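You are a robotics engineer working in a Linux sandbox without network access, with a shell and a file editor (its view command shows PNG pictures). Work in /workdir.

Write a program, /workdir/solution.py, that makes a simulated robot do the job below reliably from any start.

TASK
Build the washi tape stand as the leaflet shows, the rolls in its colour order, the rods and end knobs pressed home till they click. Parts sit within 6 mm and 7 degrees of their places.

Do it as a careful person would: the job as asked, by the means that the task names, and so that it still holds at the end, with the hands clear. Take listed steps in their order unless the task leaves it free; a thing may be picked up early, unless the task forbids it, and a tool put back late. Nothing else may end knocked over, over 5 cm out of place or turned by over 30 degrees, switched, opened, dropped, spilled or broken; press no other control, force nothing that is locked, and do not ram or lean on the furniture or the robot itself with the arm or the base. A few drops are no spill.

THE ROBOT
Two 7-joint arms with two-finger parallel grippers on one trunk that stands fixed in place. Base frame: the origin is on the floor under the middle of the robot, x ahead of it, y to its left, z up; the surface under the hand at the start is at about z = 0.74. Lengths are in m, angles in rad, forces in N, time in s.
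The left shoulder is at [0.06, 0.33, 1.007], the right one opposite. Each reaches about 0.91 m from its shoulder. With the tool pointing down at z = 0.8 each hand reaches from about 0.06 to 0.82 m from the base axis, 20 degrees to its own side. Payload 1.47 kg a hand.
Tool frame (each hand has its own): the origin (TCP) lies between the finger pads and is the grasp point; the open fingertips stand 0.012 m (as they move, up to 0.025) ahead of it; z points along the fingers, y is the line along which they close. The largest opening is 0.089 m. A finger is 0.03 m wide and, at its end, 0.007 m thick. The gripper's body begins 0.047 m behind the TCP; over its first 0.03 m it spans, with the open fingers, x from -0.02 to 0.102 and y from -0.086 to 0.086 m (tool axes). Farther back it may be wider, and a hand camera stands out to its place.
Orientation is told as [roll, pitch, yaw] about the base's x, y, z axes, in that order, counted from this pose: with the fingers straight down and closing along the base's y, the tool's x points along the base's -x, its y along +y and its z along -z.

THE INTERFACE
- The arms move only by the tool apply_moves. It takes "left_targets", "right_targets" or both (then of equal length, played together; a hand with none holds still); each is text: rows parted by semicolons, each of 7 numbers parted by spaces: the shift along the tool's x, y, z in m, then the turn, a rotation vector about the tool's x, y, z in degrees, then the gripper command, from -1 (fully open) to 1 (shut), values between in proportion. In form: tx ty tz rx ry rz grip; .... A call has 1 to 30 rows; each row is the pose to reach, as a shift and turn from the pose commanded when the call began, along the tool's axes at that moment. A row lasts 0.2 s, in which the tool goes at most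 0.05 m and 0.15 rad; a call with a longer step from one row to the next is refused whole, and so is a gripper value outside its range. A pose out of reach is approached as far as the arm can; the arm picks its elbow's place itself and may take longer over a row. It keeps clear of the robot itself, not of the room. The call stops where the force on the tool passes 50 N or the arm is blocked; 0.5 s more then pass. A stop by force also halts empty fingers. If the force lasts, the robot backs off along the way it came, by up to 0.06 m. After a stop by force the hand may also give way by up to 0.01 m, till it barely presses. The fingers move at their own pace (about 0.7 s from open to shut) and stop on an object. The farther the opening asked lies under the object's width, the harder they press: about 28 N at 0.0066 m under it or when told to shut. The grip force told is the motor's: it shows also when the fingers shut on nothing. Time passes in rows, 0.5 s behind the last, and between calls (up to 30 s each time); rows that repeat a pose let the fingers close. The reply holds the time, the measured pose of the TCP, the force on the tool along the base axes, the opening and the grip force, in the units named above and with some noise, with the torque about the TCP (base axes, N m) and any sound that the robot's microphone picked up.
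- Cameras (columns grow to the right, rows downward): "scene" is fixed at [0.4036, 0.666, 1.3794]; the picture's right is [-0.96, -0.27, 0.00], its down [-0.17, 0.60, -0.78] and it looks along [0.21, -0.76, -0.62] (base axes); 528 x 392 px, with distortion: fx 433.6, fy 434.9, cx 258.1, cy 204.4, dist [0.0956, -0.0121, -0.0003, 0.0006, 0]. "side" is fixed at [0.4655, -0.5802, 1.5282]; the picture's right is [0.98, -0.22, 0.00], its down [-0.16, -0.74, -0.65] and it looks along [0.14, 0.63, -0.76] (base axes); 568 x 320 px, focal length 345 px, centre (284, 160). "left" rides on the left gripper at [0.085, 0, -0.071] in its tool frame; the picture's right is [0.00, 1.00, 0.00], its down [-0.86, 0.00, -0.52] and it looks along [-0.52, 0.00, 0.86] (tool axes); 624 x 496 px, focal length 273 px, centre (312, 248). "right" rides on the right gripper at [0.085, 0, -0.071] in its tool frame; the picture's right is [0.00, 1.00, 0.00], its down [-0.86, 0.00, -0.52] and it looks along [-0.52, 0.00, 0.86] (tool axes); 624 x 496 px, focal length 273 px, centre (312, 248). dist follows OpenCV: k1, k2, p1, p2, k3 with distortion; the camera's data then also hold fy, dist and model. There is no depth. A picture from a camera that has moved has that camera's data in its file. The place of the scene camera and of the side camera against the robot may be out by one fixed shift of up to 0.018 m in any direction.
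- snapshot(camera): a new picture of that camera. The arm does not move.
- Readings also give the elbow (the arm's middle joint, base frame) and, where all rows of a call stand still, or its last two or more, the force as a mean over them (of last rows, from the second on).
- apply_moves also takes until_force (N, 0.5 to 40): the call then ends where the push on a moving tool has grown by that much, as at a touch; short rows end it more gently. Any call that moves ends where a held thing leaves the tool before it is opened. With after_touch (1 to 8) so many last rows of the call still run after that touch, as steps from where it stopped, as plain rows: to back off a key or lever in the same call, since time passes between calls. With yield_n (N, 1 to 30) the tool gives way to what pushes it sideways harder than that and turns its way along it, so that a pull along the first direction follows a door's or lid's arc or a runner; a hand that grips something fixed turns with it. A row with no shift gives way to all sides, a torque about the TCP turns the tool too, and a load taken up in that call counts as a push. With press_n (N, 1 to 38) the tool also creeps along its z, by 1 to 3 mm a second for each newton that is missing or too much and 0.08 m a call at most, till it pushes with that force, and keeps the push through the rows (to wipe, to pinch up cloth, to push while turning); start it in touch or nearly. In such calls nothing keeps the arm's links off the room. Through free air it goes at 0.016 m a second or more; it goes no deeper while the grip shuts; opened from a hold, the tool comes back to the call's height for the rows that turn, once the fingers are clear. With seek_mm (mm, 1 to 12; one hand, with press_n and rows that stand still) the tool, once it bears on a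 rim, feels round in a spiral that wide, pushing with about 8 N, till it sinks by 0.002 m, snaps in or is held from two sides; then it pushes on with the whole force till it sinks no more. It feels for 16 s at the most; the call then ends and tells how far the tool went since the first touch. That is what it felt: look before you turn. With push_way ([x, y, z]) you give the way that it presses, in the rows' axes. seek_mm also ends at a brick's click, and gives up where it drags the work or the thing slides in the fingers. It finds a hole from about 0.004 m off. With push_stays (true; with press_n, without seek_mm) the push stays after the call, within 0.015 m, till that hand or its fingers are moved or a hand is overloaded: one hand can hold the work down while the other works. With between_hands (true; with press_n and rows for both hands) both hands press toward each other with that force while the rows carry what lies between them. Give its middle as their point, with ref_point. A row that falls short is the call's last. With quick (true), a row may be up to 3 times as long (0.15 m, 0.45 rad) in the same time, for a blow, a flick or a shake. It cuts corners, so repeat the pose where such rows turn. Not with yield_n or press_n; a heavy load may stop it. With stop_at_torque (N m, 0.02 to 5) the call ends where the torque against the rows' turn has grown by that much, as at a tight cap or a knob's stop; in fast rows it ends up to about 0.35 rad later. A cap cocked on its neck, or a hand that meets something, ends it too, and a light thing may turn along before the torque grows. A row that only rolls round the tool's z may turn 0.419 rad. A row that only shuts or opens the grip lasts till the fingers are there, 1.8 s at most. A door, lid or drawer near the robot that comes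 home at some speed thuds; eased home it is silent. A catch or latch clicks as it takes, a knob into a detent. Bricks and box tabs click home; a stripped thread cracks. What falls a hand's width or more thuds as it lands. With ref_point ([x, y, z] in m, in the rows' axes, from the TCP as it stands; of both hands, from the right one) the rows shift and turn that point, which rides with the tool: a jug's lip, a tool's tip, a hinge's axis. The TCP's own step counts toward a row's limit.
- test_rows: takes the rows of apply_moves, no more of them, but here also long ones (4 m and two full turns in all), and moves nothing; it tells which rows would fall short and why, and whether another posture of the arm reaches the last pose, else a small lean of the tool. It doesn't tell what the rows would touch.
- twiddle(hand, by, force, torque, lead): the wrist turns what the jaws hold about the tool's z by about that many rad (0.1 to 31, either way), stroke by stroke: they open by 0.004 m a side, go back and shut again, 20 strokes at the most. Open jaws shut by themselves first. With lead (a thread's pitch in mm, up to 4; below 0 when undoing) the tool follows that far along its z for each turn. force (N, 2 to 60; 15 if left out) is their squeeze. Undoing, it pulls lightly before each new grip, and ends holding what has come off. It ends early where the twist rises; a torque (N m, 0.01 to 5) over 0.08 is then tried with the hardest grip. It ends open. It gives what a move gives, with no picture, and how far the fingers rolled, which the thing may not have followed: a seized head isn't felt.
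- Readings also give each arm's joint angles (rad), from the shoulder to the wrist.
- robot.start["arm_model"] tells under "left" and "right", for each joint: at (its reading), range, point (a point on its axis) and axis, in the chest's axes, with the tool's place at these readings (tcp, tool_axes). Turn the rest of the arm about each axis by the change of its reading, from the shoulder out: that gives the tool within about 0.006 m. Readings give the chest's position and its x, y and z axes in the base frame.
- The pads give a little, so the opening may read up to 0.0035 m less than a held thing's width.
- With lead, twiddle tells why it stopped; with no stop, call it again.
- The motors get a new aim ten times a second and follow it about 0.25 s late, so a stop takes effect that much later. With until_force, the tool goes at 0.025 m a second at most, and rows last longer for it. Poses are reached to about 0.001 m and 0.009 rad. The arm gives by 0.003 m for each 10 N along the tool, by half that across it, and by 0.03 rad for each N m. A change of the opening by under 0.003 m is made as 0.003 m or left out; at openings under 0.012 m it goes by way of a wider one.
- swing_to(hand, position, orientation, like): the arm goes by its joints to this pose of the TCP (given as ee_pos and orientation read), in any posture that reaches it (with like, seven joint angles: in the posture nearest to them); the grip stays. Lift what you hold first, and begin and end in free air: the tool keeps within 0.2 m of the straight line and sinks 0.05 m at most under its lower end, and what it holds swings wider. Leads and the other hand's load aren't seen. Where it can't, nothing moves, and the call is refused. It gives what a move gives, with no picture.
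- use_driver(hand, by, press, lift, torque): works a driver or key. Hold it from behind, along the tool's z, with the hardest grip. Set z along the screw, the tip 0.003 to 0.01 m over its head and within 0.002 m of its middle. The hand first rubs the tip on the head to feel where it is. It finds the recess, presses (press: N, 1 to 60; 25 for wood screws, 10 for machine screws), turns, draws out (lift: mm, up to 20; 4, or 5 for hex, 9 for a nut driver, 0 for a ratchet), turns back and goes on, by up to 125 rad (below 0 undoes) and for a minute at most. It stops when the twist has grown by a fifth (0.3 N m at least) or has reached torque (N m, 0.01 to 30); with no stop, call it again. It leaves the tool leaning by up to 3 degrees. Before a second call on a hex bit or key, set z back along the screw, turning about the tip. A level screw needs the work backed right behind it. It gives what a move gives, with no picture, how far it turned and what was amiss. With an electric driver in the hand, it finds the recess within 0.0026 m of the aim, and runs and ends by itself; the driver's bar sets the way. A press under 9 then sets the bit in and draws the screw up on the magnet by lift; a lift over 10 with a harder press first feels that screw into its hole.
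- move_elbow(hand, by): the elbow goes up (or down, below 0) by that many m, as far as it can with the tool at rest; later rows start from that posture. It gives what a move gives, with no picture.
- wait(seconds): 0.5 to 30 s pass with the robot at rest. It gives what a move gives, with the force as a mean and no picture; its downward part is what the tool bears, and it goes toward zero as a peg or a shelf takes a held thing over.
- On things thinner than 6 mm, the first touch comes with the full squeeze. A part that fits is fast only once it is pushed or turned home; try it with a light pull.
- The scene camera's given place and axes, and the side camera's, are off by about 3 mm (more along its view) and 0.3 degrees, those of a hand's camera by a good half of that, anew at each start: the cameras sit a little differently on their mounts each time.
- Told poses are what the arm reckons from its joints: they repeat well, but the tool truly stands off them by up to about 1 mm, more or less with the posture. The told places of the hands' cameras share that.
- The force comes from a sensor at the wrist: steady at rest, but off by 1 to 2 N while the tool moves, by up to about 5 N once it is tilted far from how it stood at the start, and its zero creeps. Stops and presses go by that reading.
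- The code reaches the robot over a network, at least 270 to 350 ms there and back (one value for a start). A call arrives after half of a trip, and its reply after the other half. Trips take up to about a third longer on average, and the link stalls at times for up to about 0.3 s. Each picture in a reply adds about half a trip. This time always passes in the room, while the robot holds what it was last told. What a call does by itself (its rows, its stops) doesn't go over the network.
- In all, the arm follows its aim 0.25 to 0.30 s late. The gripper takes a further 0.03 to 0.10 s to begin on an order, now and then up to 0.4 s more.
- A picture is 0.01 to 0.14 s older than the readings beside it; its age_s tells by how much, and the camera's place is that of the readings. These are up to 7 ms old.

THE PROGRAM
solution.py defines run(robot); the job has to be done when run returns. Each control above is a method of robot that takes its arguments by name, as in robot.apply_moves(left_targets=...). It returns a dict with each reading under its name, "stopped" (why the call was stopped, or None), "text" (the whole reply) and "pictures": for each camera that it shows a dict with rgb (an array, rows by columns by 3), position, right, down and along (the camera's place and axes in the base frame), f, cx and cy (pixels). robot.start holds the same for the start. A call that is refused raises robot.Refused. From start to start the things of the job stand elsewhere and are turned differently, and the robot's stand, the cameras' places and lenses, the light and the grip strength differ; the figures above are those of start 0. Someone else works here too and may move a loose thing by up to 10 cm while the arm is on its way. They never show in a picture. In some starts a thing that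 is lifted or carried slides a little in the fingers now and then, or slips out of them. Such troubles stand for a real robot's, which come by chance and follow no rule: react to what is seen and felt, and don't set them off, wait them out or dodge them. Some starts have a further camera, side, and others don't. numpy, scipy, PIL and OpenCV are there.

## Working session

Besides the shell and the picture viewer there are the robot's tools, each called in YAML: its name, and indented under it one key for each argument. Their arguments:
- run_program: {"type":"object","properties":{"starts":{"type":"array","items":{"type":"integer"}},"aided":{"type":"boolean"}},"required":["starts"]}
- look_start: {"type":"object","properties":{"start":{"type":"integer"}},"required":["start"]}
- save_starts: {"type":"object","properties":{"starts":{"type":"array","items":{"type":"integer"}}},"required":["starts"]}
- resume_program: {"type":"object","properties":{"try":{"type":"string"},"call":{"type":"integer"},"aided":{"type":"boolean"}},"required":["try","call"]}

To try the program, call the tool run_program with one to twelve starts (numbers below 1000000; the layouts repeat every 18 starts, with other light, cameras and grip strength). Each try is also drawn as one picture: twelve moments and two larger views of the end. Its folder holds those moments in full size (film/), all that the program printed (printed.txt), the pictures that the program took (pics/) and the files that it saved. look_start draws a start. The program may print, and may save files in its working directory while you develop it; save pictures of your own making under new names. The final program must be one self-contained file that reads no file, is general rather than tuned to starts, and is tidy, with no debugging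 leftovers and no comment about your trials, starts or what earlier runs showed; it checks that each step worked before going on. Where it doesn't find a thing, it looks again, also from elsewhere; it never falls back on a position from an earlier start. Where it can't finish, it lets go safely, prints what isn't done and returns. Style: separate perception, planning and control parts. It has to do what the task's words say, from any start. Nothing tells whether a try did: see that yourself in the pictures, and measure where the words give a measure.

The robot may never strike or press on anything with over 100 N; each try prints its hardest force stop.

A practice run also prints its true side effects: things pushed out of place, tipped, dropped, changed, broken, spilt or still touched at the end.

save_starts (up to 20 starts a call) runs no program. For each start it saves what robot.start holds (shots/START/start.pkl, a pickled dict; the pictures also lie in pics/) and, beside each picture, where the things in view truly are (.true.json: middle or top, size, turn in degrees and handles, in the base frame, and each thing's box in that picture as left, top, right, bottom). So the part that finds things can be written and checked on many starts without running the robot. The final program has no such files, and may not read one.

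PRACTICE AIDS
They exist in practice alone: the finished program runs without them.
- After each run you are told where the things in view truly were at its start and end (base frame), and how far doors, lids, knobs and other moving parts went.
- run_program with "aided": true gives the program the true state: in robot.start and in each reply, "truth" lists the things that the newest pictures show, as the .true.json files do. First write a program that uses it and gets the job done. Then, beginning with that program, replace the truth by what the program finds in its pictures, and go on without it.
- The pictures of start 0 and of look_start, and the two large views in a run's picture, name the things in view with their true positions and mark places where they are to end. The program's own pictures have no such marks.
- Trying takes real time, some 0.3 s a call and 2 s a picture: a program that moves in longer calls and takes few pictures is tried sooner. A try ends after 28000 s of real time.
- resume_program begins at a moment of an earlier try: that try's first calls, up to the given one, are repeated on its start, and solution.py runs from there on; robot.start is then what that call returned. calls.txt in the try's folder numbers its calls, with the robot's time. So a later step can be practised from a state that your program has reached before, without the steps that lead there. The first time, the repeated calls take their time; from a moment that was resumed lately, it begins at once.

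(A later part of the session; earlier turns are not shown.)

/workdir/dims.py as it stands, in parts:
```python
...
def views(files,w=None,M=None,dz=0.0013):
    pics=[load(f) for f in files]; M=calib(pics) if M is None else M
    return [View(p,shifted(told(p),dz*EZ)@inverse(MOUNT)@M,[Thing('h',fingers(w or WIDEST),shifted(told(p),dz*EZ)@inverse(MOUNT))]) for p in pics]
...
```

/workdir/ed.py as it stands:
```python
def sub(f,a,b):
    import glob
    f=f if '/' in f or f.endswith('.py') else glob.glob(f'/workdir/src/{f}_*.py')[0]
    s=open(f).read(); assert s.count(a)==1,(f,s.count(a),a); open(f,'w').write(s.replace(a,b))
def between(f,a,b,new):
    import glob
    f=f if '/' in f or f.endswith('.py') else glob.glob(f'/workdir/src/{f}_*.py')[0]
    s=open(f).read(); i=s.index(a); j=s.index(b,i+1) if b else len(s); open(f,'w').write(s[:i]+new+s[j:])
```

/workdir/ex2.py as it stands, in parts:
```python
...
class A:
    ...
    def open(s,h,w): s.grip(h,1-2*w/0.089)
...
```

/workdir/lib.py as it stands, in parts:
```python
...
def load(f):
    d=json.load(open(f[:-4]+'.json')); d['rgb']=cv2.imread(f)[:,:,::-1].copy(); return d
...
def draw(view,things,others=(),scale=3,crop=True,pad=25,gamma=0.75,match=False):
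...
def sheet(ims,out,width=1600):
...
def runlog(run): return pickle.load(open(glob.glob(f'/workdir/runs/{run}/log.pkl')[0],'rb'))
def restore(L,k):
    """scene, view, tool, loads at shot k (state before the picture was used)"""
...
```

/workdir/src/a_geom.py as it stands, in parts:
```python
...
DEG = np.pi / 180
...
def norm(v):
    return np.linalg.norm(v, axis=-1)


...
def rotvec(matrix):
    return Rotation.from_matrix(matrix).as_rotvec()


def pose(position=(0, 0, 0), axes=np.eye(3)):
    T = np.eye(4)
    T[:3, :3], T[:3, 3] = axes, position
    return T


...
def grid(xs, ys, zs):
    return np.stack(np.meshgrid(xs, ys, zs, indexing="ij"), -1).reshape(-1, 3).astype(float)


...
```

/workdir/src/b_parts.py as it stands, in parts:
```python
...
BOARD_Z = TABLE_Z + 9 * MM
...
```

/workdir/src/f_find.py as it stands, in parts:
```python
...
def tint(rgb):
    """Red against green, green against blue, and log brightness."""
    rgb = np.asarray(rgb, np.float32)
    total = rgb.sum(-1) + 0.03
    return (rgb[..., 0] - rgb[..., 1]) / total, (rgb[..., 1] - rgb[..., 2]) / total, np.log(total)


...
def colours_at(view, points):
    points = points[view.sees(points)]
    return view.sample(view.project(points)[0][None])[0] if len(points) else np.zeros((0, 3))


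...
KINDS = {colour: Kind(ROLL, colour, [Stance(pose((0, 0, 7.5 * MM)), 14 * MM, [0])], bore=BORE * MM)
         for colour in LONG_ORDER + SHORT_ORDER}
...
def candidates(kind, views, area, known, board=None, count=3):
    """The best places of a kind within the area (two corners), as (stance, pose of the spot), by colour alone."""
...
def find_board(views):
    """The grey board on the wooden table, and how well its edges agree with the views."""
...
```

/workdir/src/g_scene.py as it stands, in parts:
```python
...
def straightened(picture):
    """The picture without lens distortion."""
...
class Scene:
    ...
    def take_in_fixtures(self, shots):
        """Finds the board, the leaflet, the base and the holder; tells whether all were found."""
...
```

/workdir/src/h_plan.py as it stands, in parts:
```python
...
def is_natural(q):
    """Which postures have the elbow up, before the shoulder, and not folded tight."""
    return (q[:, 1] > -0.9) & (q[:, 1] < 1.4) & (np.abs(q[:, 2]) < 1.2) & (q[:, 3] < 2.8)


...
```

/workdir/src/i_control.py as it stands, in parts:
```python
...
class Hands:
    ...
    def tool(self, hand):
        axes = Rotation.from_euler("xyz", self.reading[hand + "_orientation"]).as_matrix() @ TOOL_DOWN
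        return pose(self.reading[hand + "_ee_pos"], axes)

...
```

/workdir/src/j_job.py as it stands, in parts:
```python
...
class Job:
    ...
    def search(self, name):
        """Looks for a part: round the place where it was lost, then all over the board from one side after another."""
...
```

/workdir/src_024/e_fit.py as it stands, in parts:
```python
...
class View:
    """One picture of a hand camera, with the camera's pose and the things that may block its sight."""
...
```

```bash
cd /workdir; cat build.py devtail.py lib.py ed.py; cat t8.py; ls runs | tail -20
```

```text
"""build.py [final] | [steps=N] [resume=RUN:CALL]"""
import glob,sys,pickle,base64,zlib
src=''.join(open(f).read() for f in sorted(glob.glob('/workdir/src/*.py')))
args=dict(a.split('=') for a in sys.argv[1:] if '=' in a)
if 'final' not in sys.argv:
    res=''
    if 'resume' in args:
        run,call=args['resume'].split(':'); L=pickle.load(open(glob.glob(f'/workdir/runs/{run}/log.pkl')[0],'rb'))
        st=dict(L['states'][int(call)],start=L['states']['start'],call=int(call)); res=base64.b64encode(zlib.compress(pickle.dumps(st))).decode()
    src+=open('/workdir/devtail.py').read()+f'RESUME={res!r}\nCAP={args.get("cap",2000)}\nSTEPS={args.get("steps",99)}\n'
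    if 'extra' in args: src+=open(args['extra']).read()
compile(src,'solution.py','exec'); open('/workdir/solution.py','w').write(src)


# ---- DEV ----
import pickle as _pk, time as _tm, traceback as _tb, base64 as _b64, zlib as _zl
np.set_printoptions(precision=4, suppress=True, linewidth=200)
_LOG = []; _SHOTS = []; _JOB = [None]; _N = [0]; _STATES = {}
def _log(*a): _LOG.append(' '.join(str(x) for x in a))
def _f(v, k=1000, n=1): return '[' + ' '.join(('%.' + str(n) + 'f') % (x * k) for x in np.ravel(v)) + ']'
def _dump(job):
    h = job.hands
    return dict(things={n: t.pose for n, t in job.scene.things.items()}, mounted=dict(job.scene.mounted), lost=dict(job.scene.lost), cams={k: (c.mount, c.cast) for k, c in job.scene.cameras.items()},
                grips=dict(h.grips), widths=dict(h.widths), loads={k: l and (l.name, l.pose) for k, l in h.loads.items()}, held=job.skills.held_level, left=len(job.steps),
                aims=dict(h.aims), reading={k: v for k, v in h.reading.items() if k not in ('pictures', 'text', 'truth')})
_call = Hands.call
def _wcall(self, control, aims, **kw):
    before = self.reading
    if before["time"] > CAP: raise RuntimeError("dev time cap")
    try:
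        return _call(self, control, aims, **kw)
    except Setback as e:
        if control == 'swing_to' and 'refused' in str(e):
            h = kw['hand']; st = inverse(self.aims[h]) @ aims[h]
            try: why = self.robot.test_rows(**{h + '_targets': ' '.join('%.5f' % v for v in (*st[:3, 3], *rotvec(st[:3, :3]) / DEG, self.grips[h]))})['text']
            except Exception as e2: why = repr(e2)
            _log('   REFUSED', h, 'from', _f(self.state(h).posture, 1, 3), 'to', _f(kw['like'], 1, 3), _f(kw['position']), 'other', _f(self.state(other(h)).posture, 1, 3), why[:300])
        raise
    finally:
        r = self.reading
        if r is not before:
            _N[0] += 1
            hs = [kw['hand']] if 'hand' in kw else [h for h in HANDS if h + '_targets' in kw]
            if hs or r.get('heard'):
                _log('   %d %.0fs' % (_N[0], r['time']), control[:5], *['%s%s e%s o%.1f F%s' % (h[0].upper(), _f(r[h + '_ee_pos']), _f(self.place(h) - self.aims[h][:3, 3]), r[h + '_opening'] * 1000, _f(r[h + '_ft_force'], 1)) for h in hs],
                     ('q' + _f(r[hs[0] + '_joint angles'], 1, 2) + ' dq%.2f' % np.abs(np.array(r[hs[0] + '_joint angles']) - kw['like']).max()) if control == 'swing_to' else '', (r['stopped'] or '').replace('the force on the tool changed by as much as was asked', 'TOUCH')[:110].split(';')[0], r.get('heard') or '')
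Hands.call = _wcall
_shot = Hands.shot; _TR = {}
def _wshot(self, hand):
    _TR.clear(); s = _shot(self, hand); _N[0] += 1
    _SHOTS.append(dict(hand=hand, call=_N[0], tool=s.tool, state=_dump(_JOB[0]), truth=_TR.get('t'), pic={**s.picture, 'rgb': cv2.imencode('.png', np.asarray(s.picture['rgb']))[1].tobytes()}))
    _log('   shot', len(_SHOTS) - 1, hand); return s
Hands.shot = _wshot
def _wrap(cls, name, show=lambda a, r: '', enter=True):
    fn = getattr(cls, name)
    def w(self, *a, **k):
        tag = [x.part if isinstance(x, Seat) else x for x in a if isinstance(x, (str, Seat, float))]
        if enter: _log(name, *tag)
        t = _tm.process_time(); r = fn(self, *a, **k); s = show((self, *a), r)
        if s: _log('  ->', name, *tag, s, 'cpu%.1f' % (_tm.process_time() - t))
        return r
    setattr(cls, name, w)
for _n in ('fetch', 'relay', 'search', 'sweep', 'leave', 'make_room', 'clear_round', 'regroup'): _wrap(Job, _n)
for _n in ('lay_down', 'hold', 'enter', 'release', 'push_home'): _wrap(Skills, _n)
_wrap(Skills, 'take', lambda a, r: '%s cost %.1f open %.0f' % (r, a[3].cost, a[3].note[2] * 1000))
_feed = Skills.feed
def _wfeed(self, way, travel, *a):
    p = self.hands.aims['right'][:3, 3].copy(); n = _N[0]; r = _feed(self, way, travel, *a); d = self.hands.aims['right'][:3, 3] - p
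    _log('  -> feed gone %.1f of %.1f' % (r * 1000, travel * 1000), 'aside', _f(d - (d @ way) * way), 'calls', _N[0] - n); return r
Skills.feed = _wfeed
_wrap(Scene, 'shows_mounted', lambda a, r: str(r), False)
_wrap(Planner, 'route', lambda a, r: 'none' if r is None else (len(r) > 2) * ('%d pieces' % len(r)), False)
_fit = fit_pose; _FITS = []
def fit_pose(thing, views, slack, *a, **k):
    r = _fit(thing, views, slack, *a, **k); _FITS.append((thing, r)); del _FITS[:-40]; return r
def _fits(n):
    return ' | '.join('%s d%s t%s s%.2f n%d' % (t.name, _f(apply(r.pose, t.shape.centre) - t.centre), _f(rotvec(r.pose[:3, :3] @ t.pose[:3, :3].T), 1 / DEG), r.support, r.count) for t, r in _FITS[-n:])
_wrap(Scene, 'measure_stand', lambda a, r: _fits(1), False)
_wrap(Scene, 'measure_seat', lambda a, r: _fits(1), False)
_ml = measure_load
def measure_load(load, tool, view):
    _FITS.clear(); r = _ml(load, tool, view)
    _log('  -> load', load.name, 'tries', len(_FITS), 'best %.2f' % max(f.support for _, f in _FITS), None if r is None else 'd%s t%s' % (_f(r.centre - load.centre), _f(rotvec(r.pose[:3, :3] @ load.pose[:3, :3].T), 1 / DEG))); return r
_find = Scene.find; _loc = locate; _M = [0]
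def locate(*a, **k):
    r = _loc(*a, **k); _M.append(r[1]); return r
def _wfind(self, name, views, *a):
    old = self.things.get(name); _M.clear(); r = _find(self, name, views, *a)
    if not a or r: _log('  -> find', name, r, _f(_M, 1, 2), (_f(self[name].centre) + ('' if old is None else ' moved' + _f(self[name].centre - old.centre))) if r else '')
    return r
Scene.find = _wfind
_mount = Job.mount
def _wmount(self, seat):
    _log('== MOUNT', seat.part, 'after call', _N[0]); _STATES[_N[0]] = _dump(self)
    try: return _mount(self, seat)
    except Exception as e: _log('!! ', repr(e)); raise
Job.mount = _wmount
_build = Job.build
def _wbuild(self):
    try: return _build(self)
    except Exception as e:
        if not isinstance(e, (GiveUp, Setback)): _log(_tb.format_exc()); print(_tb.format_exc()[-500:])
        raise
Job.build = _wbuild
_init = Job.__init__
def _winit(self, robot):
    if RESUME:
        st = _pk.loads(_zl.decompress(_b64.b64decode(RESUME)))
        robot.start.setdefault('arm_model', st['start']['arm_model']); robot.start['pictures'] = st['start']['pictures']
        start = robot.start
        class R:
            Refused = robot.Refused
            def __getattr__(s, n): return getattr(robot, n)
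        r = R(); r.start = {**start, **st['start']}; _init(self, r); self.hands.reading = robot.wait(seconds=0.5); _N[0] = st['call'] + 1
        for n, T in st['things'].items(): self.scene.put(Thing(n, KINDS[n].shape, T))
        self.scene.mounted = st['mounted']; self.scene.lost = st.get('lost', {})
        for k, c in self.scene.cameras.items(): c.mount, c.cast = st['cams'][k]
        self.hands.grips, self.hands.widths, self.hands.aims = st['grips'], st['widths'], st['aims']
        self.hands.loads = {k: l and Thing(l[0], KINDS[l[0]].shape, l[1]) for k, l in st['loads'].items()}
        self.skills.held_level = st['held']; self.steps = self.steps[-st['left']:][:STEPS]; self.survey = lambda: None
        _STATES['start'] = st['start']
    else:
        _init(self, robot); self.steps = self.steps[:STEPS]
        _STATES['start'] = {**{k: v for k, v in robot.start.items() if k not in ('truth', 'text')}, 'pictures': {h: {k: v for k, v in robot.start['pictures'][h].items() if k != 'rgb'} for h in HANDS}}
    _JOB[0] = self
    class _R:
        Refused = robot.Refused
        def __getattr__(s, n): return getattr(robot, n)
        def snapshot(s, **k):
            r = robot.snapshot(**k); _TR['t'] = r.get('truth'); return r
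    self.hands.robot = _R()
Job.__init__ = _winit
_run = run
def run(robot):
    try: _run(robot)
    except Exception: _log(_tb.format_exc()); print(_tb.format_exc()[-600:])
    finally:
        open('log.txt', 'w').write('\n'.join(_LOG) + '\n'); _pk.dump(dict(shots=_SHOTS, states=_STATES), open('log.pkl', 'wb'))
        print('calls', _N[0], 'shots', len(_SHOTS), 'time', _JOB[0].hands.reading['time'], 'cpu %.0f' % _tm.process_time())
import glob,json,pickle,sys,time
exec(''.join(open(f).read() for f in sorted(glob.glob('/workdir/src/*.py'))))
np.set_printoptions(precision=4,suppress=True,linewidth=200)
def load(f):
    d=json.load(open(f[:-4]+'.json')); d['rgb']=cv2.imread(f)[:,:,::-1].copy(); return d
def told(p): return pose(p['position'],axes_from(np.array(p['along']),np.array(p['right'])))
def survey(i): return pickle.load(open(f'/workdir/data/survey{i}.pkl','rb'))
def draw(view,things,others=(),scale=3,crop=True,pad=25,gamma=0.75,match=False):
    im=(255*(np.clip(view.rgb,0,255)/255)**gamma).astype(np.uint8)[:,:,::-1]
    im=cv2.resize(im,None,fx=scale,fy=scale,interpolation=cv2.INTER_CUBIC).copy(); allp=[]
    for t in things:
        P,N=view.outline(t,[o for o in others if o is not t])
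        if not len(P): continue
        uv,_=view.project(apply(t.pose,P)); allp.append(uv)
        for u in uv: cv2.circle(im,(int(u[0]*scale),int(u[1]*scale)),1 if scale>2 else 0,(0,0,255),-1)
    if crop and allp:
        a=np.vstack(allp); lo=np.maximum((a.min(0)-pad)*scale,0).astype(int); hi=((a.max(0)+pad)*scale).astype(int)
        im=im[lo[1]:hi[1],lo[0]:hi[0]]
    return im
def sheet(ims,out,width=1600):
    rows=[[]];w=0
    for im in ims:
        if w+im.shape[1]>width and rows[-1]: rows.append([]);w=0
        rows[-1].append(im);w+=im.shape[1]
    H=sum(max(i.shape[0] for i in r) for r in rows); W=max(sum(i.shape[1] for i in r) for r in rows)
    M=np.zeros((H,W,3),np.uint8);y=0
    for r in rows:
        x=0
        for im in r: M[y:y+im.shape[0],x:x+im.shape[1]]=im; x+=im.shape[1]
        y+=max(i.shape[0] for i in r)
    cv2.imwrite(out,M)
def runlog(run): return pickle.load(open(glob.glob(f'/workdir/runs/{run}/log.pkl')[0],'rb'))
def restore(L,k):
    """scene, view, tool, loads at shot k (state before the picture was used)"""
    s=L['shots'][k]; st=s['state']; start=L['states']['start']
    cams={h:Camera.__new__(Camera) for h in HANDS}
    for h,c in cams.items(): c.mount,c.cast=st['cams'][h]
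    sc=Scene(cams)
    for n,T in st['things'].items(): sc.put(Thing(n,KINDS[n].shape,T))
    sc.mounted=dict(st['mounted']); sc.lost=dict(st.get('lost',{}))
    H=Hands.__new__(Hands); H.reading=st['reading']; H.widths=st['widths']; H.grips=st['grips']; H.loads={h:l and Thing(l[0],KINDS[l[0]].shape,l[1]) for h,l in st['loads'].items()}
    pic=dict(s['pic'],rgb=cv2.imdecode(np.frombuffer(s['pic']['rgb'],np.uint8),1)); hand=s['hand']
    screens=[Thing("hand", hand_shape(H.opening(e), whole=e != hand), H.tool(e)) for e in HANDS]+[l.at(H.tool(e)@l.pose) for e,l in H.loads.items() if l is not None]
    shot=Shot(hand,pic,s['tool'],screens)
    return sc,(sc.view(shot) if 'board' in sc.things else None),H,shot
def mano(L,sc,H):
    pl=Planner(L['states']['start'],sc); return Manoeuvres(pl,H.state)
def sub(f,a,b):
    import glob
    f=f if '/' in f or f.endswith('.py') else glob.glob(f'/workdir/src/{f}_*.py')[0]
    s=open(f).read(); assert s.count(a)==1,(f,s.count(a),a); open(f,'w').write(s.replace(a,b))
def between(f,a,b,new):
    import glob
    f=f if '/' in f or f.endswith('.py') else glob.glob(f'/workdir/src/{f}_*.py')[0]
    s=open(f).read(); i=s.index(a); j=s.index(b,i+1) if b else len(s); open(f,'w').write(s[:i]+new+s[j:])
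from lib import *
SC=pickle.load(open('data/scenes.pkl','rb'))
def setup(i):
    st=pickle.load(open(f'shots/{i}/start.pkl','rb'))
    sc=Scene({h:Camera(st['pictures'][h],pose(st[h+'_ee_pos'],Rotation.from_euler('xyz',st[h+'_orientation']).as_matrix()@TOOL_DOWN)) for h in HANDS})
    for n,T in SC[i].items(): sc.put(Thing(n,KINDS[n].shape,T))
    pl=Planner(st,sc); S={h:ArmState(np.array(st[h+'_joint angles']),WIDEST) for h in HANDS}
    return sc,pl,S,Manoeuvres(pl,S.get)
if __name__=='__main__':
  for i in map(int,sys.argv[1:]):
    t0=time.time(); sc,pl,S,M=setup(i); out=[]; rest={}
    for h in HANDS: rest[h]=S[h]=ArmState(M.rest(h).posture,WIDEST)
    held=None
    for s in seats():
        t=sc[s.part]
        if s.level: held=M.holding(s.level)
        G=M.seatable(s,held or rest['left'])
        p=M.pick('right',t,G,held); tag=''
        if p is None and held: p=M.pick('right',t,G); tag='P'
        if p is None:
            for h in HANDS[::-1]:
                p=M.pick(h,t,GRASPS[t.shape]+SPARE_GRASPS[t.shape]); tag='relay'+h[0]
                if p: 
                    del sc.things[s.part]
                    q=M.lay_down(h,t.at(inverse(p.note[1].tool)),p.note[1].width,lambda x:M.pick('right',x,G,M.parked('left')) is not None)
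                    tag+='w%d'%(p.note[1].width/MM)+('' if q else '-NOLAY'); break
        out.append('%s:%s'%(s.part[:3],'XXX' if p is None else '%s%.1f%s'%(tag,p.cost,'n' if p.note[2]-p.note[1].width<0.01 else '')))
        sc.mount(s)
    print(i,sc['base'].pose[:2,3].round(2),' '.join(out),'t=%.0f'%(time.time()-t0),flush=True)
024_start14
024_start17
024_start2
024_start3
024_start5
024_start7
024_start8
024_start9
025_start18
025_start19
025_start22
025_start24
025_start26
025_start27
025_start28
025_start29
025_start30
025_start32
025_start33
025_start34
```

```bash
cd /workdir; grep -h -n "REFUSED" runs/025_start*/log.txt | cut -c1-420 | head -12; python3 - <<'E'
import pickle
s=pickle.load(open('/workdir/shots/0/start.pkl','rb'))
print(s['arm_model']['right']['range'])
E
```

```text
495:   REFUSED right from [0.195 0.475 -0.394 2.039 -1.538 -0.604 0.204] to [0.193 0.434 -0.280 1.978 -0.705 -0.046 0.519] [731.6 -325.4 914.3] other [0.162 0.492 0.222 1.796 0.937 0.806 1.260] every row is in reach
497:   REFUSED right from [0.195 0.475 -0.394 2.039 -1.538 -0.604 0.204] to [0.176 0.315 -0.336 2.207 -0.798 0.070 0.423] [642.4 -387.2 860.3] other [0.162 0.492 0.222 1.796 0.937 0.806 1.260] every row is in reach
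499:   REFUSED right from [0.195 0.475 -0.394 2.039 -1.538 -0.604 0.204] to [0.343 0.236 -0.234 2.096 -0.409 0.290 0.216] [666.3 -262.7 926.8] other [0.162 0.492 0.222 1.796 0.937 0.806 1.260] every row is in reach
500:   REFUSED right from [0.195 0.475 -0.394 2.039 -1.538 -0.604 0.204] to [0.121 0.325 -0.119 1.802 -0.247 0.215 0.342] [764.6 -317.5 1036.1] other [0.162 0.492 0.222 1.796 0.937 0.806 1.260] every row is in reach
504:   REFUSED right from [0.195 0.475 -0.394 2.039 -1.538 -0.604 0.204] to [0.120 0.117 -0.167 2.140 -0.197 0.250 0.158] [667.7 -355.7 982.5] other [0.162 0.492 0.222 1.796 0.937 0.806 1.260] every row is in reach
506:   REFUSED right from [0.195 0.475 -0.394 2.039 -1.538 -0.604 0.204] to [0.027 0.416 -0.175 1.462 -0.586 0.212 0.292] [822.7 -408.0 1167.3] other [0.162 0.492 0.222 1.796 0.937 0.806 1.260] right hand would fall short: row 1 (row 1: the arm is stretched; short by 0.033 m and 0.105 rad; another posture of the arm reaches the last pose)
509:   REFUSED right from [0.314 0.410 -0.450 1.888 -1.845 -0.593 0.618] to [0.262 0.383 -0.261 1.872 -0.440 0.240 0.885] [741.7 -315.3 958.2] other [0.162 0.492 0.222 1.796 0.937 0.806 1.260] every row is in reach
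510:   REFUSED right from [0.314 0.410 -0.450 1.888 -1.845 -0.593 0.618] to [0.129 0.036 -0.207 2.047 -0.462 0.143 0.742] [699.1 -361.1 1104.5] other [0.162 0.492 0.222 1.796 0.937 0.806 1.260] every row is in reach
518:   REFUSED right from [0.312 0.410 -0.449 1.890 -1.843 -0.595 0.614] to [0.285 0.254 -0.368 1.981 -1.029 -0.080 0.933] [725.4 -293.9 1021.4] other [-0.754 -0.494 -0.010 2.182 -0.002 1.452 1.595] every row is in reach
520:   REFUSED right from [0.312 0.410 -0.449 1.890 -1.843 -0.595 0.614] to [0.328 0.372 -0.514 1.875 -0.954 -0.115 0.718] [758.0 -349.9 1020.9] other [-0.754 -0.494 -0.010 2.182 -0.002 1.452 1.595] every row is in reach
522:   REFUSED right from [0.312 0.410 -0.449 1.890 -1.843 -0.595 0.614] to [0.261 0.379 -0.261 1.723 -0.984 -0.056 0.816] [783.4 -235.5 1074.4] other [-0.754 -0.494 -0.010 2.182 -0.002 1.452 1.595] every row is in reach
524:   REFUSED right from [0.312 0.410 -0.449 1.890 -1.843 -0.595 0.614] to [0.264 0.209 -0.225 1.853 -0.825 0.092 0.400] [747.6 -255.9 1103.3] other [-0.754 -0.494 -0.010 2.182 -0.002 1.452 1.595] every row is in reach
[[-3.05433, 3.05433], [-2.02458, 2.05949], [-3.05433, 3.05433], [-0.05236, 3.15905], [-3.05433, 3.05433], [-1.65806, 3.10669], [-3.05433, 3.05433]]
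```

```bash
cd /workdir; grep -h "refused" runs/025_start*/printed.txt runs/024_start*/printed.txt runs/02[0-3]*/printed.txt 2>/dev/null | cut -c1-330 | sort | uniq -c | sort -rn | head -5; python3 - <<'E'
import re,glob,numpy as np
np.set_printoptions(precision=2,suppress=True,linewidth=200)
ok=[];bad=[]
for f in glob.glob('runs/02[45]_start*/log.txt'):
    last={}
    for l in open(f):
        m=re.search(r'swing ([LR])\[.*q\[([^\]]*)\] dq([\d.]+)',l)
        if m: ok.append((m.group(1)=='R',*map(float,m.group(2).split()),float(m.group(3))))
        m=re.search(r'REFUSED (\w+) from \[([^\]]*)\] to \[([^\]]*)\]',l)
        if m: bad.append((m.group(1)=='right',*map(float,m.group(2).split()),*map(float,m.group(3).split()),int(f.split('_start')[0][-3:])))
ok=np.array(ok);bad=np.array(bad)
print(len(ok),len(bad))
print('ok q6 hist',np.histogram(ok[:,6],np.arange(-1.5,2.6,0.25)))
print('ok |q5| hist',np.histogram(abs(ok[:,5]),np.arange(0,3.2,0.25)))
print('dq>0.2',ok[ok[:,-1]>0.2])
b=bad[bad[:,-1]==25]
u,i=np.unique(b[:,1:8].round(1),axis=0,return_index=True)
print(b[i])
E
```

```text
     16 orange: swing_to was refused: it found no way there; nothing moved
     15 short rod: swing_to was refused: it found no way there; nothing moved
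      9 purple: swing_to was refused: it found no way there; nothing moved
      3 long rod: swing_to was refused: it found no way there; nothing moved
      2 first knob: swing_to was refused: it found no way there; nothing moved
2040 167
ok q6 hist (array([  2,  23,  12,  26,  12,  21,  39,  36, 149, 596, 668, 398,  57,   1,   0,   0]), array([-1.5 , -1.25, -1.  , -0.75, -0.5 , -0.25,  0.  ,  0.25,  0.5 ,  0.75,  1.  ,  1.25,  1.5 ,  1.75,  2.  ,  2.25,  2.5 ]))
ok |q5| hist (array([765, 221, 215, 333, 318,  74,  37,  19,  20,  26,  12,   0]), array([0.  , 0.25, 0.5 , 0.75, 1.  , 1.25, 1.5 , 1.75, 2.  , 2.25, 2.5 , 2.75, 3.  ]))
dq>0.2 [[ 1.    0.46  0.03  0.18  2.07  0.1   1.18 -2.54  0.21]
 [ 1.    0.43  0.02  0.41  2.5   0.27  1.61  1.75  0.31]
 [ 1.    0.42  0.01 -0.4   2.38  1.    1.01  0.93  0.35]
 [ 1.    0.04  0.04 -0.13  2.4   0.89  1.09 -0.8   0.23]
 [ 1.   -0.23  0.05  0.3   2.49  1.01  0.96 -0.8   0.27]
 [ 0.    0.61 -0.03 -0.27  2.13  0.05  1.19 -2.82  0.25]
 [ 0.    0.09  0.04  0.16  2.43  1.14  0.84  0.94  0.24]
 [ 1.    0.23  0.05 -0.35  2.48  0.98  1.01 -0.85  0.21]
 [ 1.    0.17 -0.02  0.21  2.35  1.1   0.83  1.15  0.4 ]
 [ 0.   -0.01  0.04  0.26  2.42  1.14  0.84  0.94  0.23]
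 [ 1.    0.62  0.04  0.36  2.33 -0.16  0.83  1.61  0.24]
 [ 1.   -0.17  0.03  0.15  2.51  1.04  0.94 -0.8   0.21]
 [ 1.    0.89  0.01  0.11  2.33 -0.37  1.1  -0.04  0.29]
 [ 1.    0.83  0.02  0.44  2.41 -0.74  1.03  1.57  0.39]
 [ 1.    0.12 -0.02  0.25  2.35  1.1   0.85  1.14  0.22]
 [ 0.   -0.2   0.02  0.16  2.44  0.98  1.01  0.84  0.21]
 [ 1.    0.55 -0.06  0.13  2.38  0.73  1.05  1.6   0.23]
 [ 1.    0.65 -0.01 -0.17  2.25  1.06  0.8   1.31  0.25]
 [ 1.    0.81  0.06  0.19  2.36  0.21  0.9   1.87  0.23]
 [ 1.    0.59 -0.02  0.53  2.57  0.76  0.13 -0.04  0.22]
 [ 1.    0.5   0.33  0.56  1.91  0.28  0.15  0.01  0.22]
 [ 1.    1.36  0.59 -0.42  1.64  0.18  1.24  2.4   0.57]
 [ 1.    0.51  0.71  0.06  1.31 -0.08  1.02  0.46  1.86]]
[[ 1.   -0.12  0.18  0.03  2.49 -1.7  -0.51  0.27  0.09  0.11 -0.04  2.44 -0.77 -0.07  0.56 25.  ]
 [ 1.   -0.01  0.14  0.04  2.35 -1.95 -0.48  0.67  0.08  0.1   0.04  2.35 -1.19 -0.15  0.79 25.  ]
 [ 1.    0.1  -0.04  0.04  2.03 -2.52 -0.75  1.43  0.26 -0.03  0.04  2.06 -1.31 -0.18  1.23 25.  ]
 [ 1.    0.07  0.    0.03  2.03 -1.44 -0.4   1.66  0.27 -0.01 -0.09  2.15 -0.59  0.02  1.48 25.  ]
 [ 1.    0.13 -0.03  0.04  2.2  -2.39 -0.6   1.28  0.22 -0.    0.03  2.22 -0.9   0.15  1.38 25.  ]
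 [ 1.    0.11  0.06  0.04  2.24 -2.23 -0.52  1.08  0.18  0.04  0.03  2.27 -1.4  -0.17  1.1  25.  ]
 [ 1.    0.15  0.16 -0.62  2.36 -1.94 -0.69  0.39  0.18  0.04 -0.3   2.38 -0.45  0.12  0.74 25.  ]
 [ 1.    0.15  0.18 -0.56  2.56 -1.6  -0.62  0.04  0.25  0.09 -0.45  2.51 -0.73 -0.11  0.4  25.  ]
 [ 1.    0.16  0.47 -0.61  1.8  -1.3  -0.57  1.29  0.12  0.4   0.06  1.89 -0.17  0.5   1.12 25.  ]
 [ 1.    0.2   0.47 -0.39  2.04 -1.54 -0.6   0.2   0.19  0.43 -0.28  1.98 -0.7  -0.05  0.52 25.  ]
 [ 1.    0.34  0.02 -0.03  1.77  2.54 -0.78 -0.72  0.41 -0.   -0.07  2.07  1.81  0.03  0.22 25.  ]
 [ 1.    0.27  0.07  0.38  2.27  2.44 -0.47 -0.16  0.4  -0.03 -0.03  2.37  1.1   0.83  1.14 25.  ]
 [ 1.    0.34  0.16 -0.06  2.17 -0.97 -0.19 -2.27  0.38  0.42 -0.26  1.96 -2.02 -1.03 -2.17 25.  ]
 [ 1.    0.34  0.18  0.09  2.13  2.35 -0.64 -0.49  0.55  0.14 -0.03  2.18  1.78  0.03  0.38 25.  ]
 [ 1.    0.31  0.41 -0.45  1.89 -1.84 -0.59  0.62  0.26  0.38 -0.26  1.87 -0.44  0.24  0.89 25.  ]
 [ 1.    0.28  0.49 -0.68  1.75 -1.65 -0.55  1.06  0.35  0.43 -0.5   1.8  -0.3   0.27  1.09 25.  ]
 [ 1.    0.28  0.49 -0.68  1.75 -1.64 -0.55  1.06  0.82  0.14 -0.29  2.18 -0.9   0.86  1.93 25.  ]
 [ 1.    0.44 -0.1   0.38  2.13  1.93 -0.35  0.69  0.67 -0.14  0.34  2.03  1.12  0.17  1.32 25.  ]
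 [ 1.    0.4  -0.01  0.04  1.56  2.59 -0.65 -0.31  0.54 -0.15 -0.05  1.92  1.64  0.22  0.77 25.  ]
 [ 1.    0.43  0.04  0.    2.35  2.24 -0.61 -0.65  0.35  0.01  0.04  2.36  1.67  0.11  0.24 25.  ]
 [ 1.    0.41  0.08  0.07  1.46  2.62 -0.54 -0.41  0.46 -0.11  0.08  1.74  1.25  0.43  1.07 25.  ]
 [ 1.    0.41  0.07  0.44  2.27  2.08 -0.95  0.04  0.43  0.02  0.17  2.32  1.59 -0.06  0.59 25.  ]
 [ 1.    0.46 -0.07  0.2   2.23  2.71 -0.89  0.08  0.6   0.01  0.03  2.23  1.94 -0.1   0.67 25.  ]
 [ 1.    0.5   0.33  0.14  1.37  2.43 -0.52 -0.51  0.38  0.11 -0.04  1.8   1.73  0.21  0.22 25.  ]
 [ 1.    0.7   0.06 -0.38  2.27  0.06  0.31 -0.56  1.14 -0.04 -0.77  2.37  1.08  0.81  1.16 25.  ]
 [ 1.    0.69  0.15  0.27  2.3   2.19 -1.04 -0.27  0.75  0.13  0.03  2.26  1.7  -0.17  0.49 25.  ]
 [ 1.    0.78  0.21 -0.09  2.49  2.46 -1.08 -0.41  0.56  0.09 -0.03  2.42  1.78 -0.12  0.36 25.  ]]
```

```bash
cd /workdir; cp -r src src_025; python3 - <<'E'
from ed import *
sub('h','''    """Which postures have the elbow up, before the shoulder, and not folded tight."""
    return (q[:, 1] > -0.9) & (q[:, 1] < 1.4) & (np.abs(q[:, 2]) < 1.2) & (q[:, 3] < 2.8)''','''    """Which postures have the elbow up, before the shoulder and not folded tight, and the wrist not bent over backward."""
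    return (q[:, 1] > -0.9) & (q[:, 1] < 1.4) & (np.abs(q[:, 2]) < 1.2) & (q[:, 3] < 2.8) & (q[:, 5] > 0.15)''')
E
(OMP_NUM_THREADS=1 python3 t8.py 0 1 2 3 4 5 6 7 8 9 10 11 12 13 14 15 16 17 > t8_q6.txt 2>&1 &) ; cat runs/025_start22/log.txt | cut -c1-200; cat runs/025_start22/printed.txt | head; cat ov.py
```

```text
   1 2s apply L[319.6 199.7 1129.6] e[-0.4 -0.3 -0.4] o88.7 F[0.1 -0.2 0.0]   
   2 4s apply R[320.1 -151.0 1130.2] e[0.1 -1.0 0.2] o88.7 F[0.0 0.1 0.1]   
   shot 0 left
   shot 1 right
   7 10s apply L[550.5 200.3 1129.5] e[0.5 0.3 -0.5] o88.7 F[-0.3 -0.2 0.1]   
   8 13s apply R[550.2 -150.1 1129.2] e[0.2 -0.1 -0.8] o88.7 F[0.0 -0.4 0.2]   
   shot 2 left
   shot 3 right
   13 19s apply L[429.9 399.2 1129.7] e[-0.1 -0.8 -0.3] o88.7 F[0.1 -0.1 0.3]   
   14 22s apply R[429.3 -349.9 1129.3] e[-0.7 0.1 -0.7] o88.7 F[0.3 0.3 -0.1]   
   shot 4 left
   shot 5 right
   19 28s apply L[649.9 299.8 1129.5] e[-0.1 -0.2 -0.5] o88.7 F[-0.2 0.1 -0.6]   
   20 32s apply R[631.9 -120.3 1129.4] e[-18.1 -20.3 -0.6] o88.7 F[0.3 -0.1 0.2]   
   shot 6 left
   shot 7 right
leave
Stopped: the board, the base, the holder and the leaflet were not all found. Not done: upright, long rod, short rod, red, orange, yellow, green, blue, purple, pink, teal, black, first knob, second knob.
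calls 24 shots 8 time 34.8 cpu 2
"""ov.py RUN shot [shot..] [scale=2] [crop=name,name]: overlay of state after the shot was used"""
from lib import *
L=runlog(sys.argv[1]); args=dict(a.split('=') for a in sys.argv[2:] if '=' in a); ims=[]
for k in [int(a) for a in sys.argv[2:] if '=' not in a]:
    sc,view,H,shot=restore(L,k); hand=shot.hand; things=[]
    if H.loads[hand] is not None:
        l=measure_load(H.loads[hand],shot.tool,view); things.append(view.screens.pop())
    if len(sc.mounted)>1 or things: sc.measure_stand(view)
    things+=[t for t in sc.things.values()]
    sc_=float(args.get('scale',1.25))
    if 'crop' in args:
        im=draw(view,[t for t in things if t.name in args['crop'].split(',')] if args.get('raw')!='1' else [],things,scale=sc_,crop=False)
        P=np.vstack([view.project(apply(t.pose,t.shape.corners))[0] for t in things if t.name in args['crop'].split(',')])
        lo=np.maximum((P.min(0)-12)*sc_,0).astype(int); hi=((P.max(0)+12)*sc_).astype(int); im=im[lo[1]:hi[1],lo[0]:hi[0]].copy()
    else: im=draw(view,things if args.get('raw')!='1' else [],things,scale=sc_,crop=False)
    cv2.putText(im,str(k),(5,20),0,0.7,(0,255,0),2); ims.append(im)
sheet(ims,'v/a.png')
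```

```bash
cd /workdir; cat > t19.py <<'E'
from lib import *
L=runlog('025_start22'); ims=[]; views=[]
for k in range(8):
    s=L['shots'][k]; st=s['state']
    sc,_,H,shot=restore(L,7)
    sc0,_,H,shot=restore(L,k)
    cam=sc.cameras[shot.hand]
    v=View(straightened(shot.picture), shot.tool@cam.mount, shot.screens); views.append(v)
    print(k,list(st['things']), cam.cast)
b,s=find_board(views[:4]); print(b and b.pose[:3,3],s)
b,s=find_board(views); print(b and b.pose[:3,3],s)
for k,v in enumerate(views[:4]):
    ims.append(draw(v,[b] if b else [],scale=1,crop=False,gamma=1))
    red, blue, light = tint(v.rgb / np.median(v.rgb)); print(np.median(v.rgb.reshape(-1,3),0))
    ims.append(np.repeat((255*v.likely['grey']).astype(np.uint8)[...,None],3,2))
sheet(ims,'v/a.png',1300)
E
OMP_NUM_THREADS=1 python3 t19.py
```

```text
0 [] None
1 [] None
2 [] None
3 [] None
4 [] None
5 [] None
6 [] None
7 [] None
None 0.0
None 0.0
[113.9969  82.5351  53.6609]
[101.5157  85.855   63.687 ]
[126.5125 110.7764  82.6522]
[134.9675 126.8305 109.4578]
```

View /workdir/v/a.png

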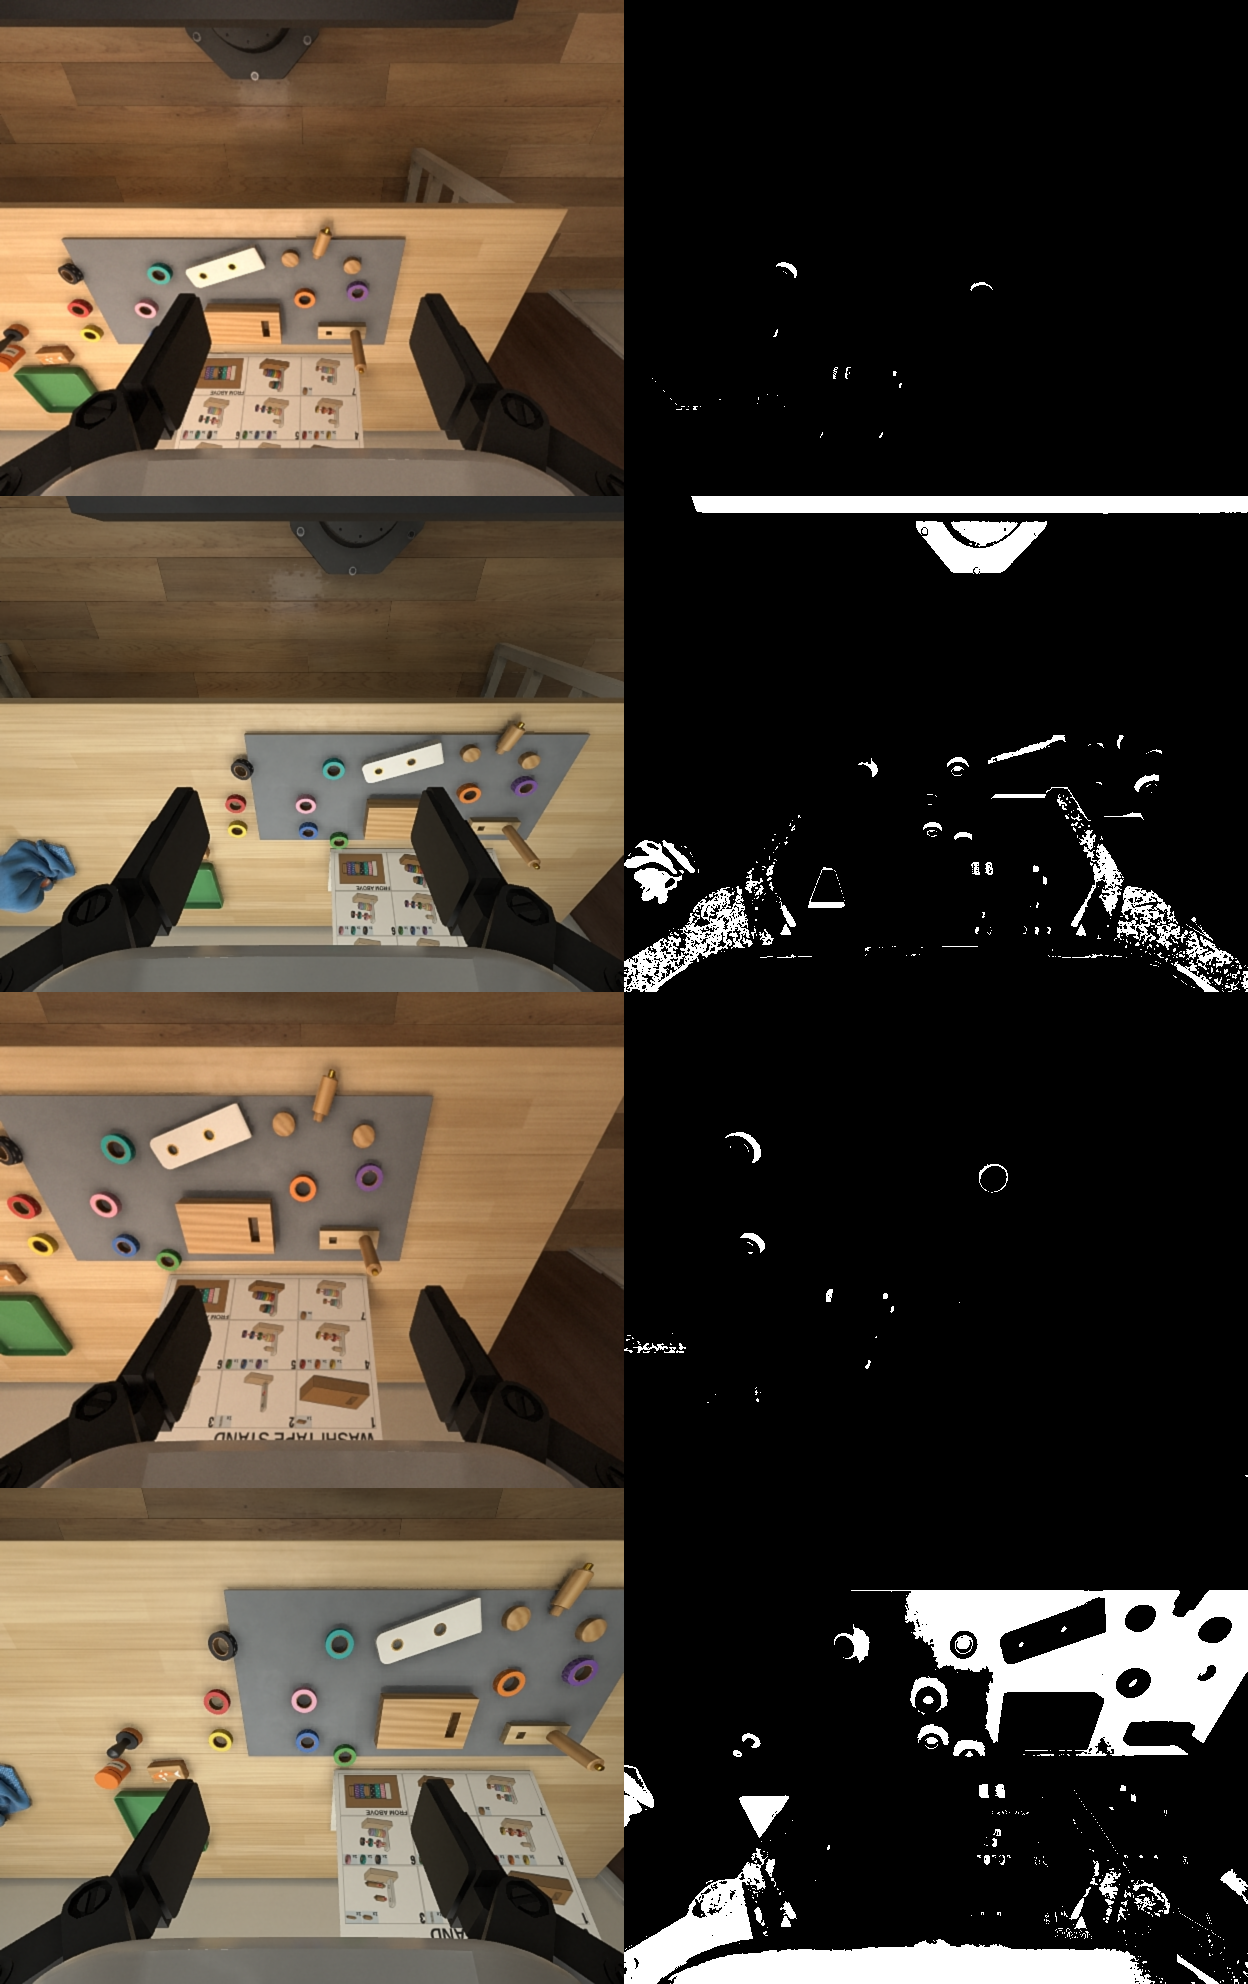

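```bash
cd /workdir; python3 - <<'E'
from ed import *
between('f','def find_board(views):','    guesses = candidates(KINDS["board"]','''def find_board(views):
    """The grey board on the wooden table, and how well its edges agree with the views."""
    for view in views:
        # Whatever the light, the board is the least warm of the large surfaces before the robot.
        colours = np.vstack([colours_at(view, grid(np.linspace(0.25, 0.6, 30), np.linspace(-0.4, 0.4, 60), [BOARD_Z])),
                             np.full(3, np.median(view.rgb))])
        warmth = sum(tint(colours)[:2])
        red, blue, light = tint(view.rgb / np.median(colours[warmth <= np.percentile(warmth, 30)], 0))
        view.likely = {"grey": np.float32((red + blue < 0.06) & (light < np.log(3 * 1.45)))}
''')
E
cat > t19.py <<'E'
from lib import *
for f in sorted(glob.glob('runs/02[45]_start*')):
    L=runlog(f[5:]); views=[]; shots=[]
    for k in range(4):
        _,_,H,shot=restore(L,k); shots.append(shot)
    sc,_,H,_=restore(L,4); old=dict(sc.things); sc.things={}
    for c in sc.cameras.values(): c.cast=None
    b,s=find_board([sc.view(s) for s in shots])
    ok=sc.take_in_fixtures(shots)
    print(f[5:],round(s,2),ok,[('%.1f'%(1000*norm(sc[n].centre-old[n].centre))) if n in old else n for n in sc.things],[c.cast.round(2) for c in sc.cameras.values()],flush=True)
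E
OMP_NUM_THREADS=1 python3 t19.py; cat t8_q6.txt
```

```text
024_start0 0.72 True ['0.0', '0.0', '0.0', '0.0'] [array([0.92, 1.02, 1.06], dtype=float32), array([1.01, 1.02, 0.97], dtype=float32)]
024_start1 0.73 True ['0.0', '0.0', '0.0', '0.0'] [array([1.01, 1.03, 0.96], dtype=float32), array([1.01, 1.04, 0.95], dtype=float32)]
024_start10 0.62 True ['0.0', '0.0', '0.0', '0.0'] [array([0.99, 1.03, 0.98], dtype=float32), array([0.97, 1.04, 1.  ], dtype=float32)]
024_start13 0.77 True ['0.0', '0.0', '0.0', '0.0'] [array([1.01, 1.03, 0.96], dtype=float32), array([0.99, 1.05, 0.96], dtype=float32)]
024_start14 0.53 True ['0.0', '0.0', '0.0', '0.0'] [array([0.93, 1.02, 1.04], dtype=float32), array([0.98, 1.03, 0.99], dtype=float32)]
024_start17 0.49 True ['0.0', '0.2', '0.0', '0.0'] [array([1.  , 1.02, 0.98], dtype=float32), array([1.  , 1.01, 0.98], dtype=float32)]
024_start2 0.73 True ['0.0', '0.0', '0.0', '0.0'] [array([0.95, 1.03, 1.03], dtype=float32), array([1.01, 1.02, 0.98], dtype=float32)]
024_start3 0.62 True ['0.0', '0.0', '0.0', '0.0'] [array([0.99, 1.  , 1.01], dtype=float32), array([0.99, 1.01, 1.  ], dtype=float32)]
024_start5 0.61 True ['0.0', '0.0', '0.0', '0.0'] [array([0.99, 1.02, 0.98], dtype=float32), array([1.  , 1.03, 0.98], dtype=float32)]
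024_start7 0.62 True ['0.0', '0.0', '0.0', '0.0'] [array([0.98, 1.02, 1.  ], dtype=float32), array([0.99, 1.03, 0.98], dtype=float32)]
024_start8 0.73 True ['0.0', '0.0', '0.0', '0.0'] [array([1.03, 1.01, 0.96], dtype=float32), array([1.06, 1.02, 0.92], dtype=float32)]
024_start9 0.65 True ['0.0', '0.0', '0.0', '0.0'] [array([0.97, 1.02, 1.01], dtype=float32), array([0.97, 1.03, 0.99], dtype=float32)]
025_start18 0.59 True ['0.0', '0.1', '0.0', '0.0'] [array([0.96, 1.03, 1.02], dtype=float32), array([0.95, 1.03, 1.02], dtype=float32)]
025_start19 0.67 True ['0.0', '0.0', '0.0', '0.0'] [array([0.98, 1.02, 1.  ], dtype=float32), array([0.98, 1.03, 0.99], dtype=float32)]
025_start22 0.72 True ['board', 'leaflet', 'base', 'holder'] [array([1.11, 1.  , 0.89], dtype=float32), array([1.01, 1.02, 0.96], dtype=float32)]
025_start24 0.78 True ['0.0', '0.0', '0.0', '0.0'] [array([1.  , 1.01, 0.99], dtype=float32), array([0.97, 1.01, 1.01], dtype=float32)]
025_start26 0.65 True ['0.0', '0.0', '0.0', '0.0'] [array([0.96, 1.02, 1.03], dtype=float32), array([0.95, 1.02, 1.04], dtype=float32)]
025_start27 0.75 False ['0.0'] [array([0.94, 1.02, 1.03], dtype=float32), array([0.98, 1.03, 1.  ], dtype=float32)]
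025_start28 0.8 True ['0.0', '0.0', '0.0', '0.0'] [array([0.96, 1.02, 1.03], dtype=float32), array([0.99, 1.01, 1.  ], dtype=float32)]
025_start29 0.63 True ['0.0', '0.0', '0.0', '0.0'] [array([0.92, 1.  , 1.08], dtype=float32), array([0.95, 1.02, 1.04], dtype=float32)]
025_start30 0.71 True ['0.0', '0.0', '0.0', '0.0'] [array([0.95, 1.04, 1.01], dtype=float32), array([0.96, 1.03, 1.01], dtype=float32)]
025_start32 0.62 True ['0.0', '0.0', '0.0', '0.0'] [array([0.97, 1.01, 1.01], dtype=float32), array([0.99, 1.04, 0.98], dtype=float32)]
025_start33 0.75 True ['0.0', '0.0', '0.0', '0.0'] [array([0.95, 1.01, 1.04], dtype=float32), array([0.97, 1.02, 1.01], dtype=float32)]
025_start34 0.54 False ['0.0'] [array([0.93, 1.02, 1.05], dtype=float32), array([0.95, 1.04, 1.01], dtype=float32)]
```

```bash
cd /workdir; cat > t20.py <<'E'
from lib import *
import lib
ims=[]
for f in sorted(glob.glob('runs/025_start*')):
    L=runlog(f[5:]); shots=[restore(L,k)[3] for k in range(4)]
    sc,_,H,_=restore(L,min(12,len(L['shots'])-1)); old=dict(sc.things); sc.things={}
    for c in sc.cameras.values(): c.cast=None
    M=[]
    def loc(*a,**k):
        r=_loc(*a,**k); M.append((a[0],round(r[1],2))); return r
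    _loc=lib.locate; lib.locate=loc
    ok=sc.take_in_fixtures(shots); lib.locate=_loc
    print(f[5:],M,'leaflet' in old and (old['leaflet'].pose[:2,3]-old['board'].pose[:2,3]),'leaflet' in old and rotvec(old['leaflet'].pose[:3,:3])[2]/DEG,rotvec(sc['board'].pose[:3,:3])[2]/DEG)
    if not ok:
        for s in shots[2:]:
            v=sc.view(s); ims+=[draw(v,[old['leaflet']],scale=1,crop=False,gamma=1),np.repeat((255*v.likely['white']).astype(np.uint8)[...,None],3,2)]
sheet(ims,'v/a.png',1300)
E
OMP_NUM_THREADS=1 python3 t20.py; cat t8_q6.txt
```

```text
025_start18 [('leaflet', np.float64(0.58)), ('base', np.float64(0.67)), ('holder', np.float64(0.6))] [ 0.1766 -0.0056] -1.9740132902856997 0.05873306686981882
025_start19 [('leaflet', np.float64(0.49)), ('base', np.float64(0.72)), ('holder', np.float64(0.77))] [ 0.1913 -0.0261] 1.2429658663307748 -0.16210521893701946
025_start22 [('leaflet', 0.0)] False False 0.06471830712358088Traceback (most recent call last):
  File "/workdir/t20.py", line 16, in <module>
    v=sc.view(s); ims+=[draw(v,[old['leaflet']],scale=1,crop=False,gamma=1),np.repeat((255*v.likely['white']).astype(np.uint8)[...,None],3,2)]
                                ~~~^^^^^^^^^^^
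KeyError: 'leaflet'
```

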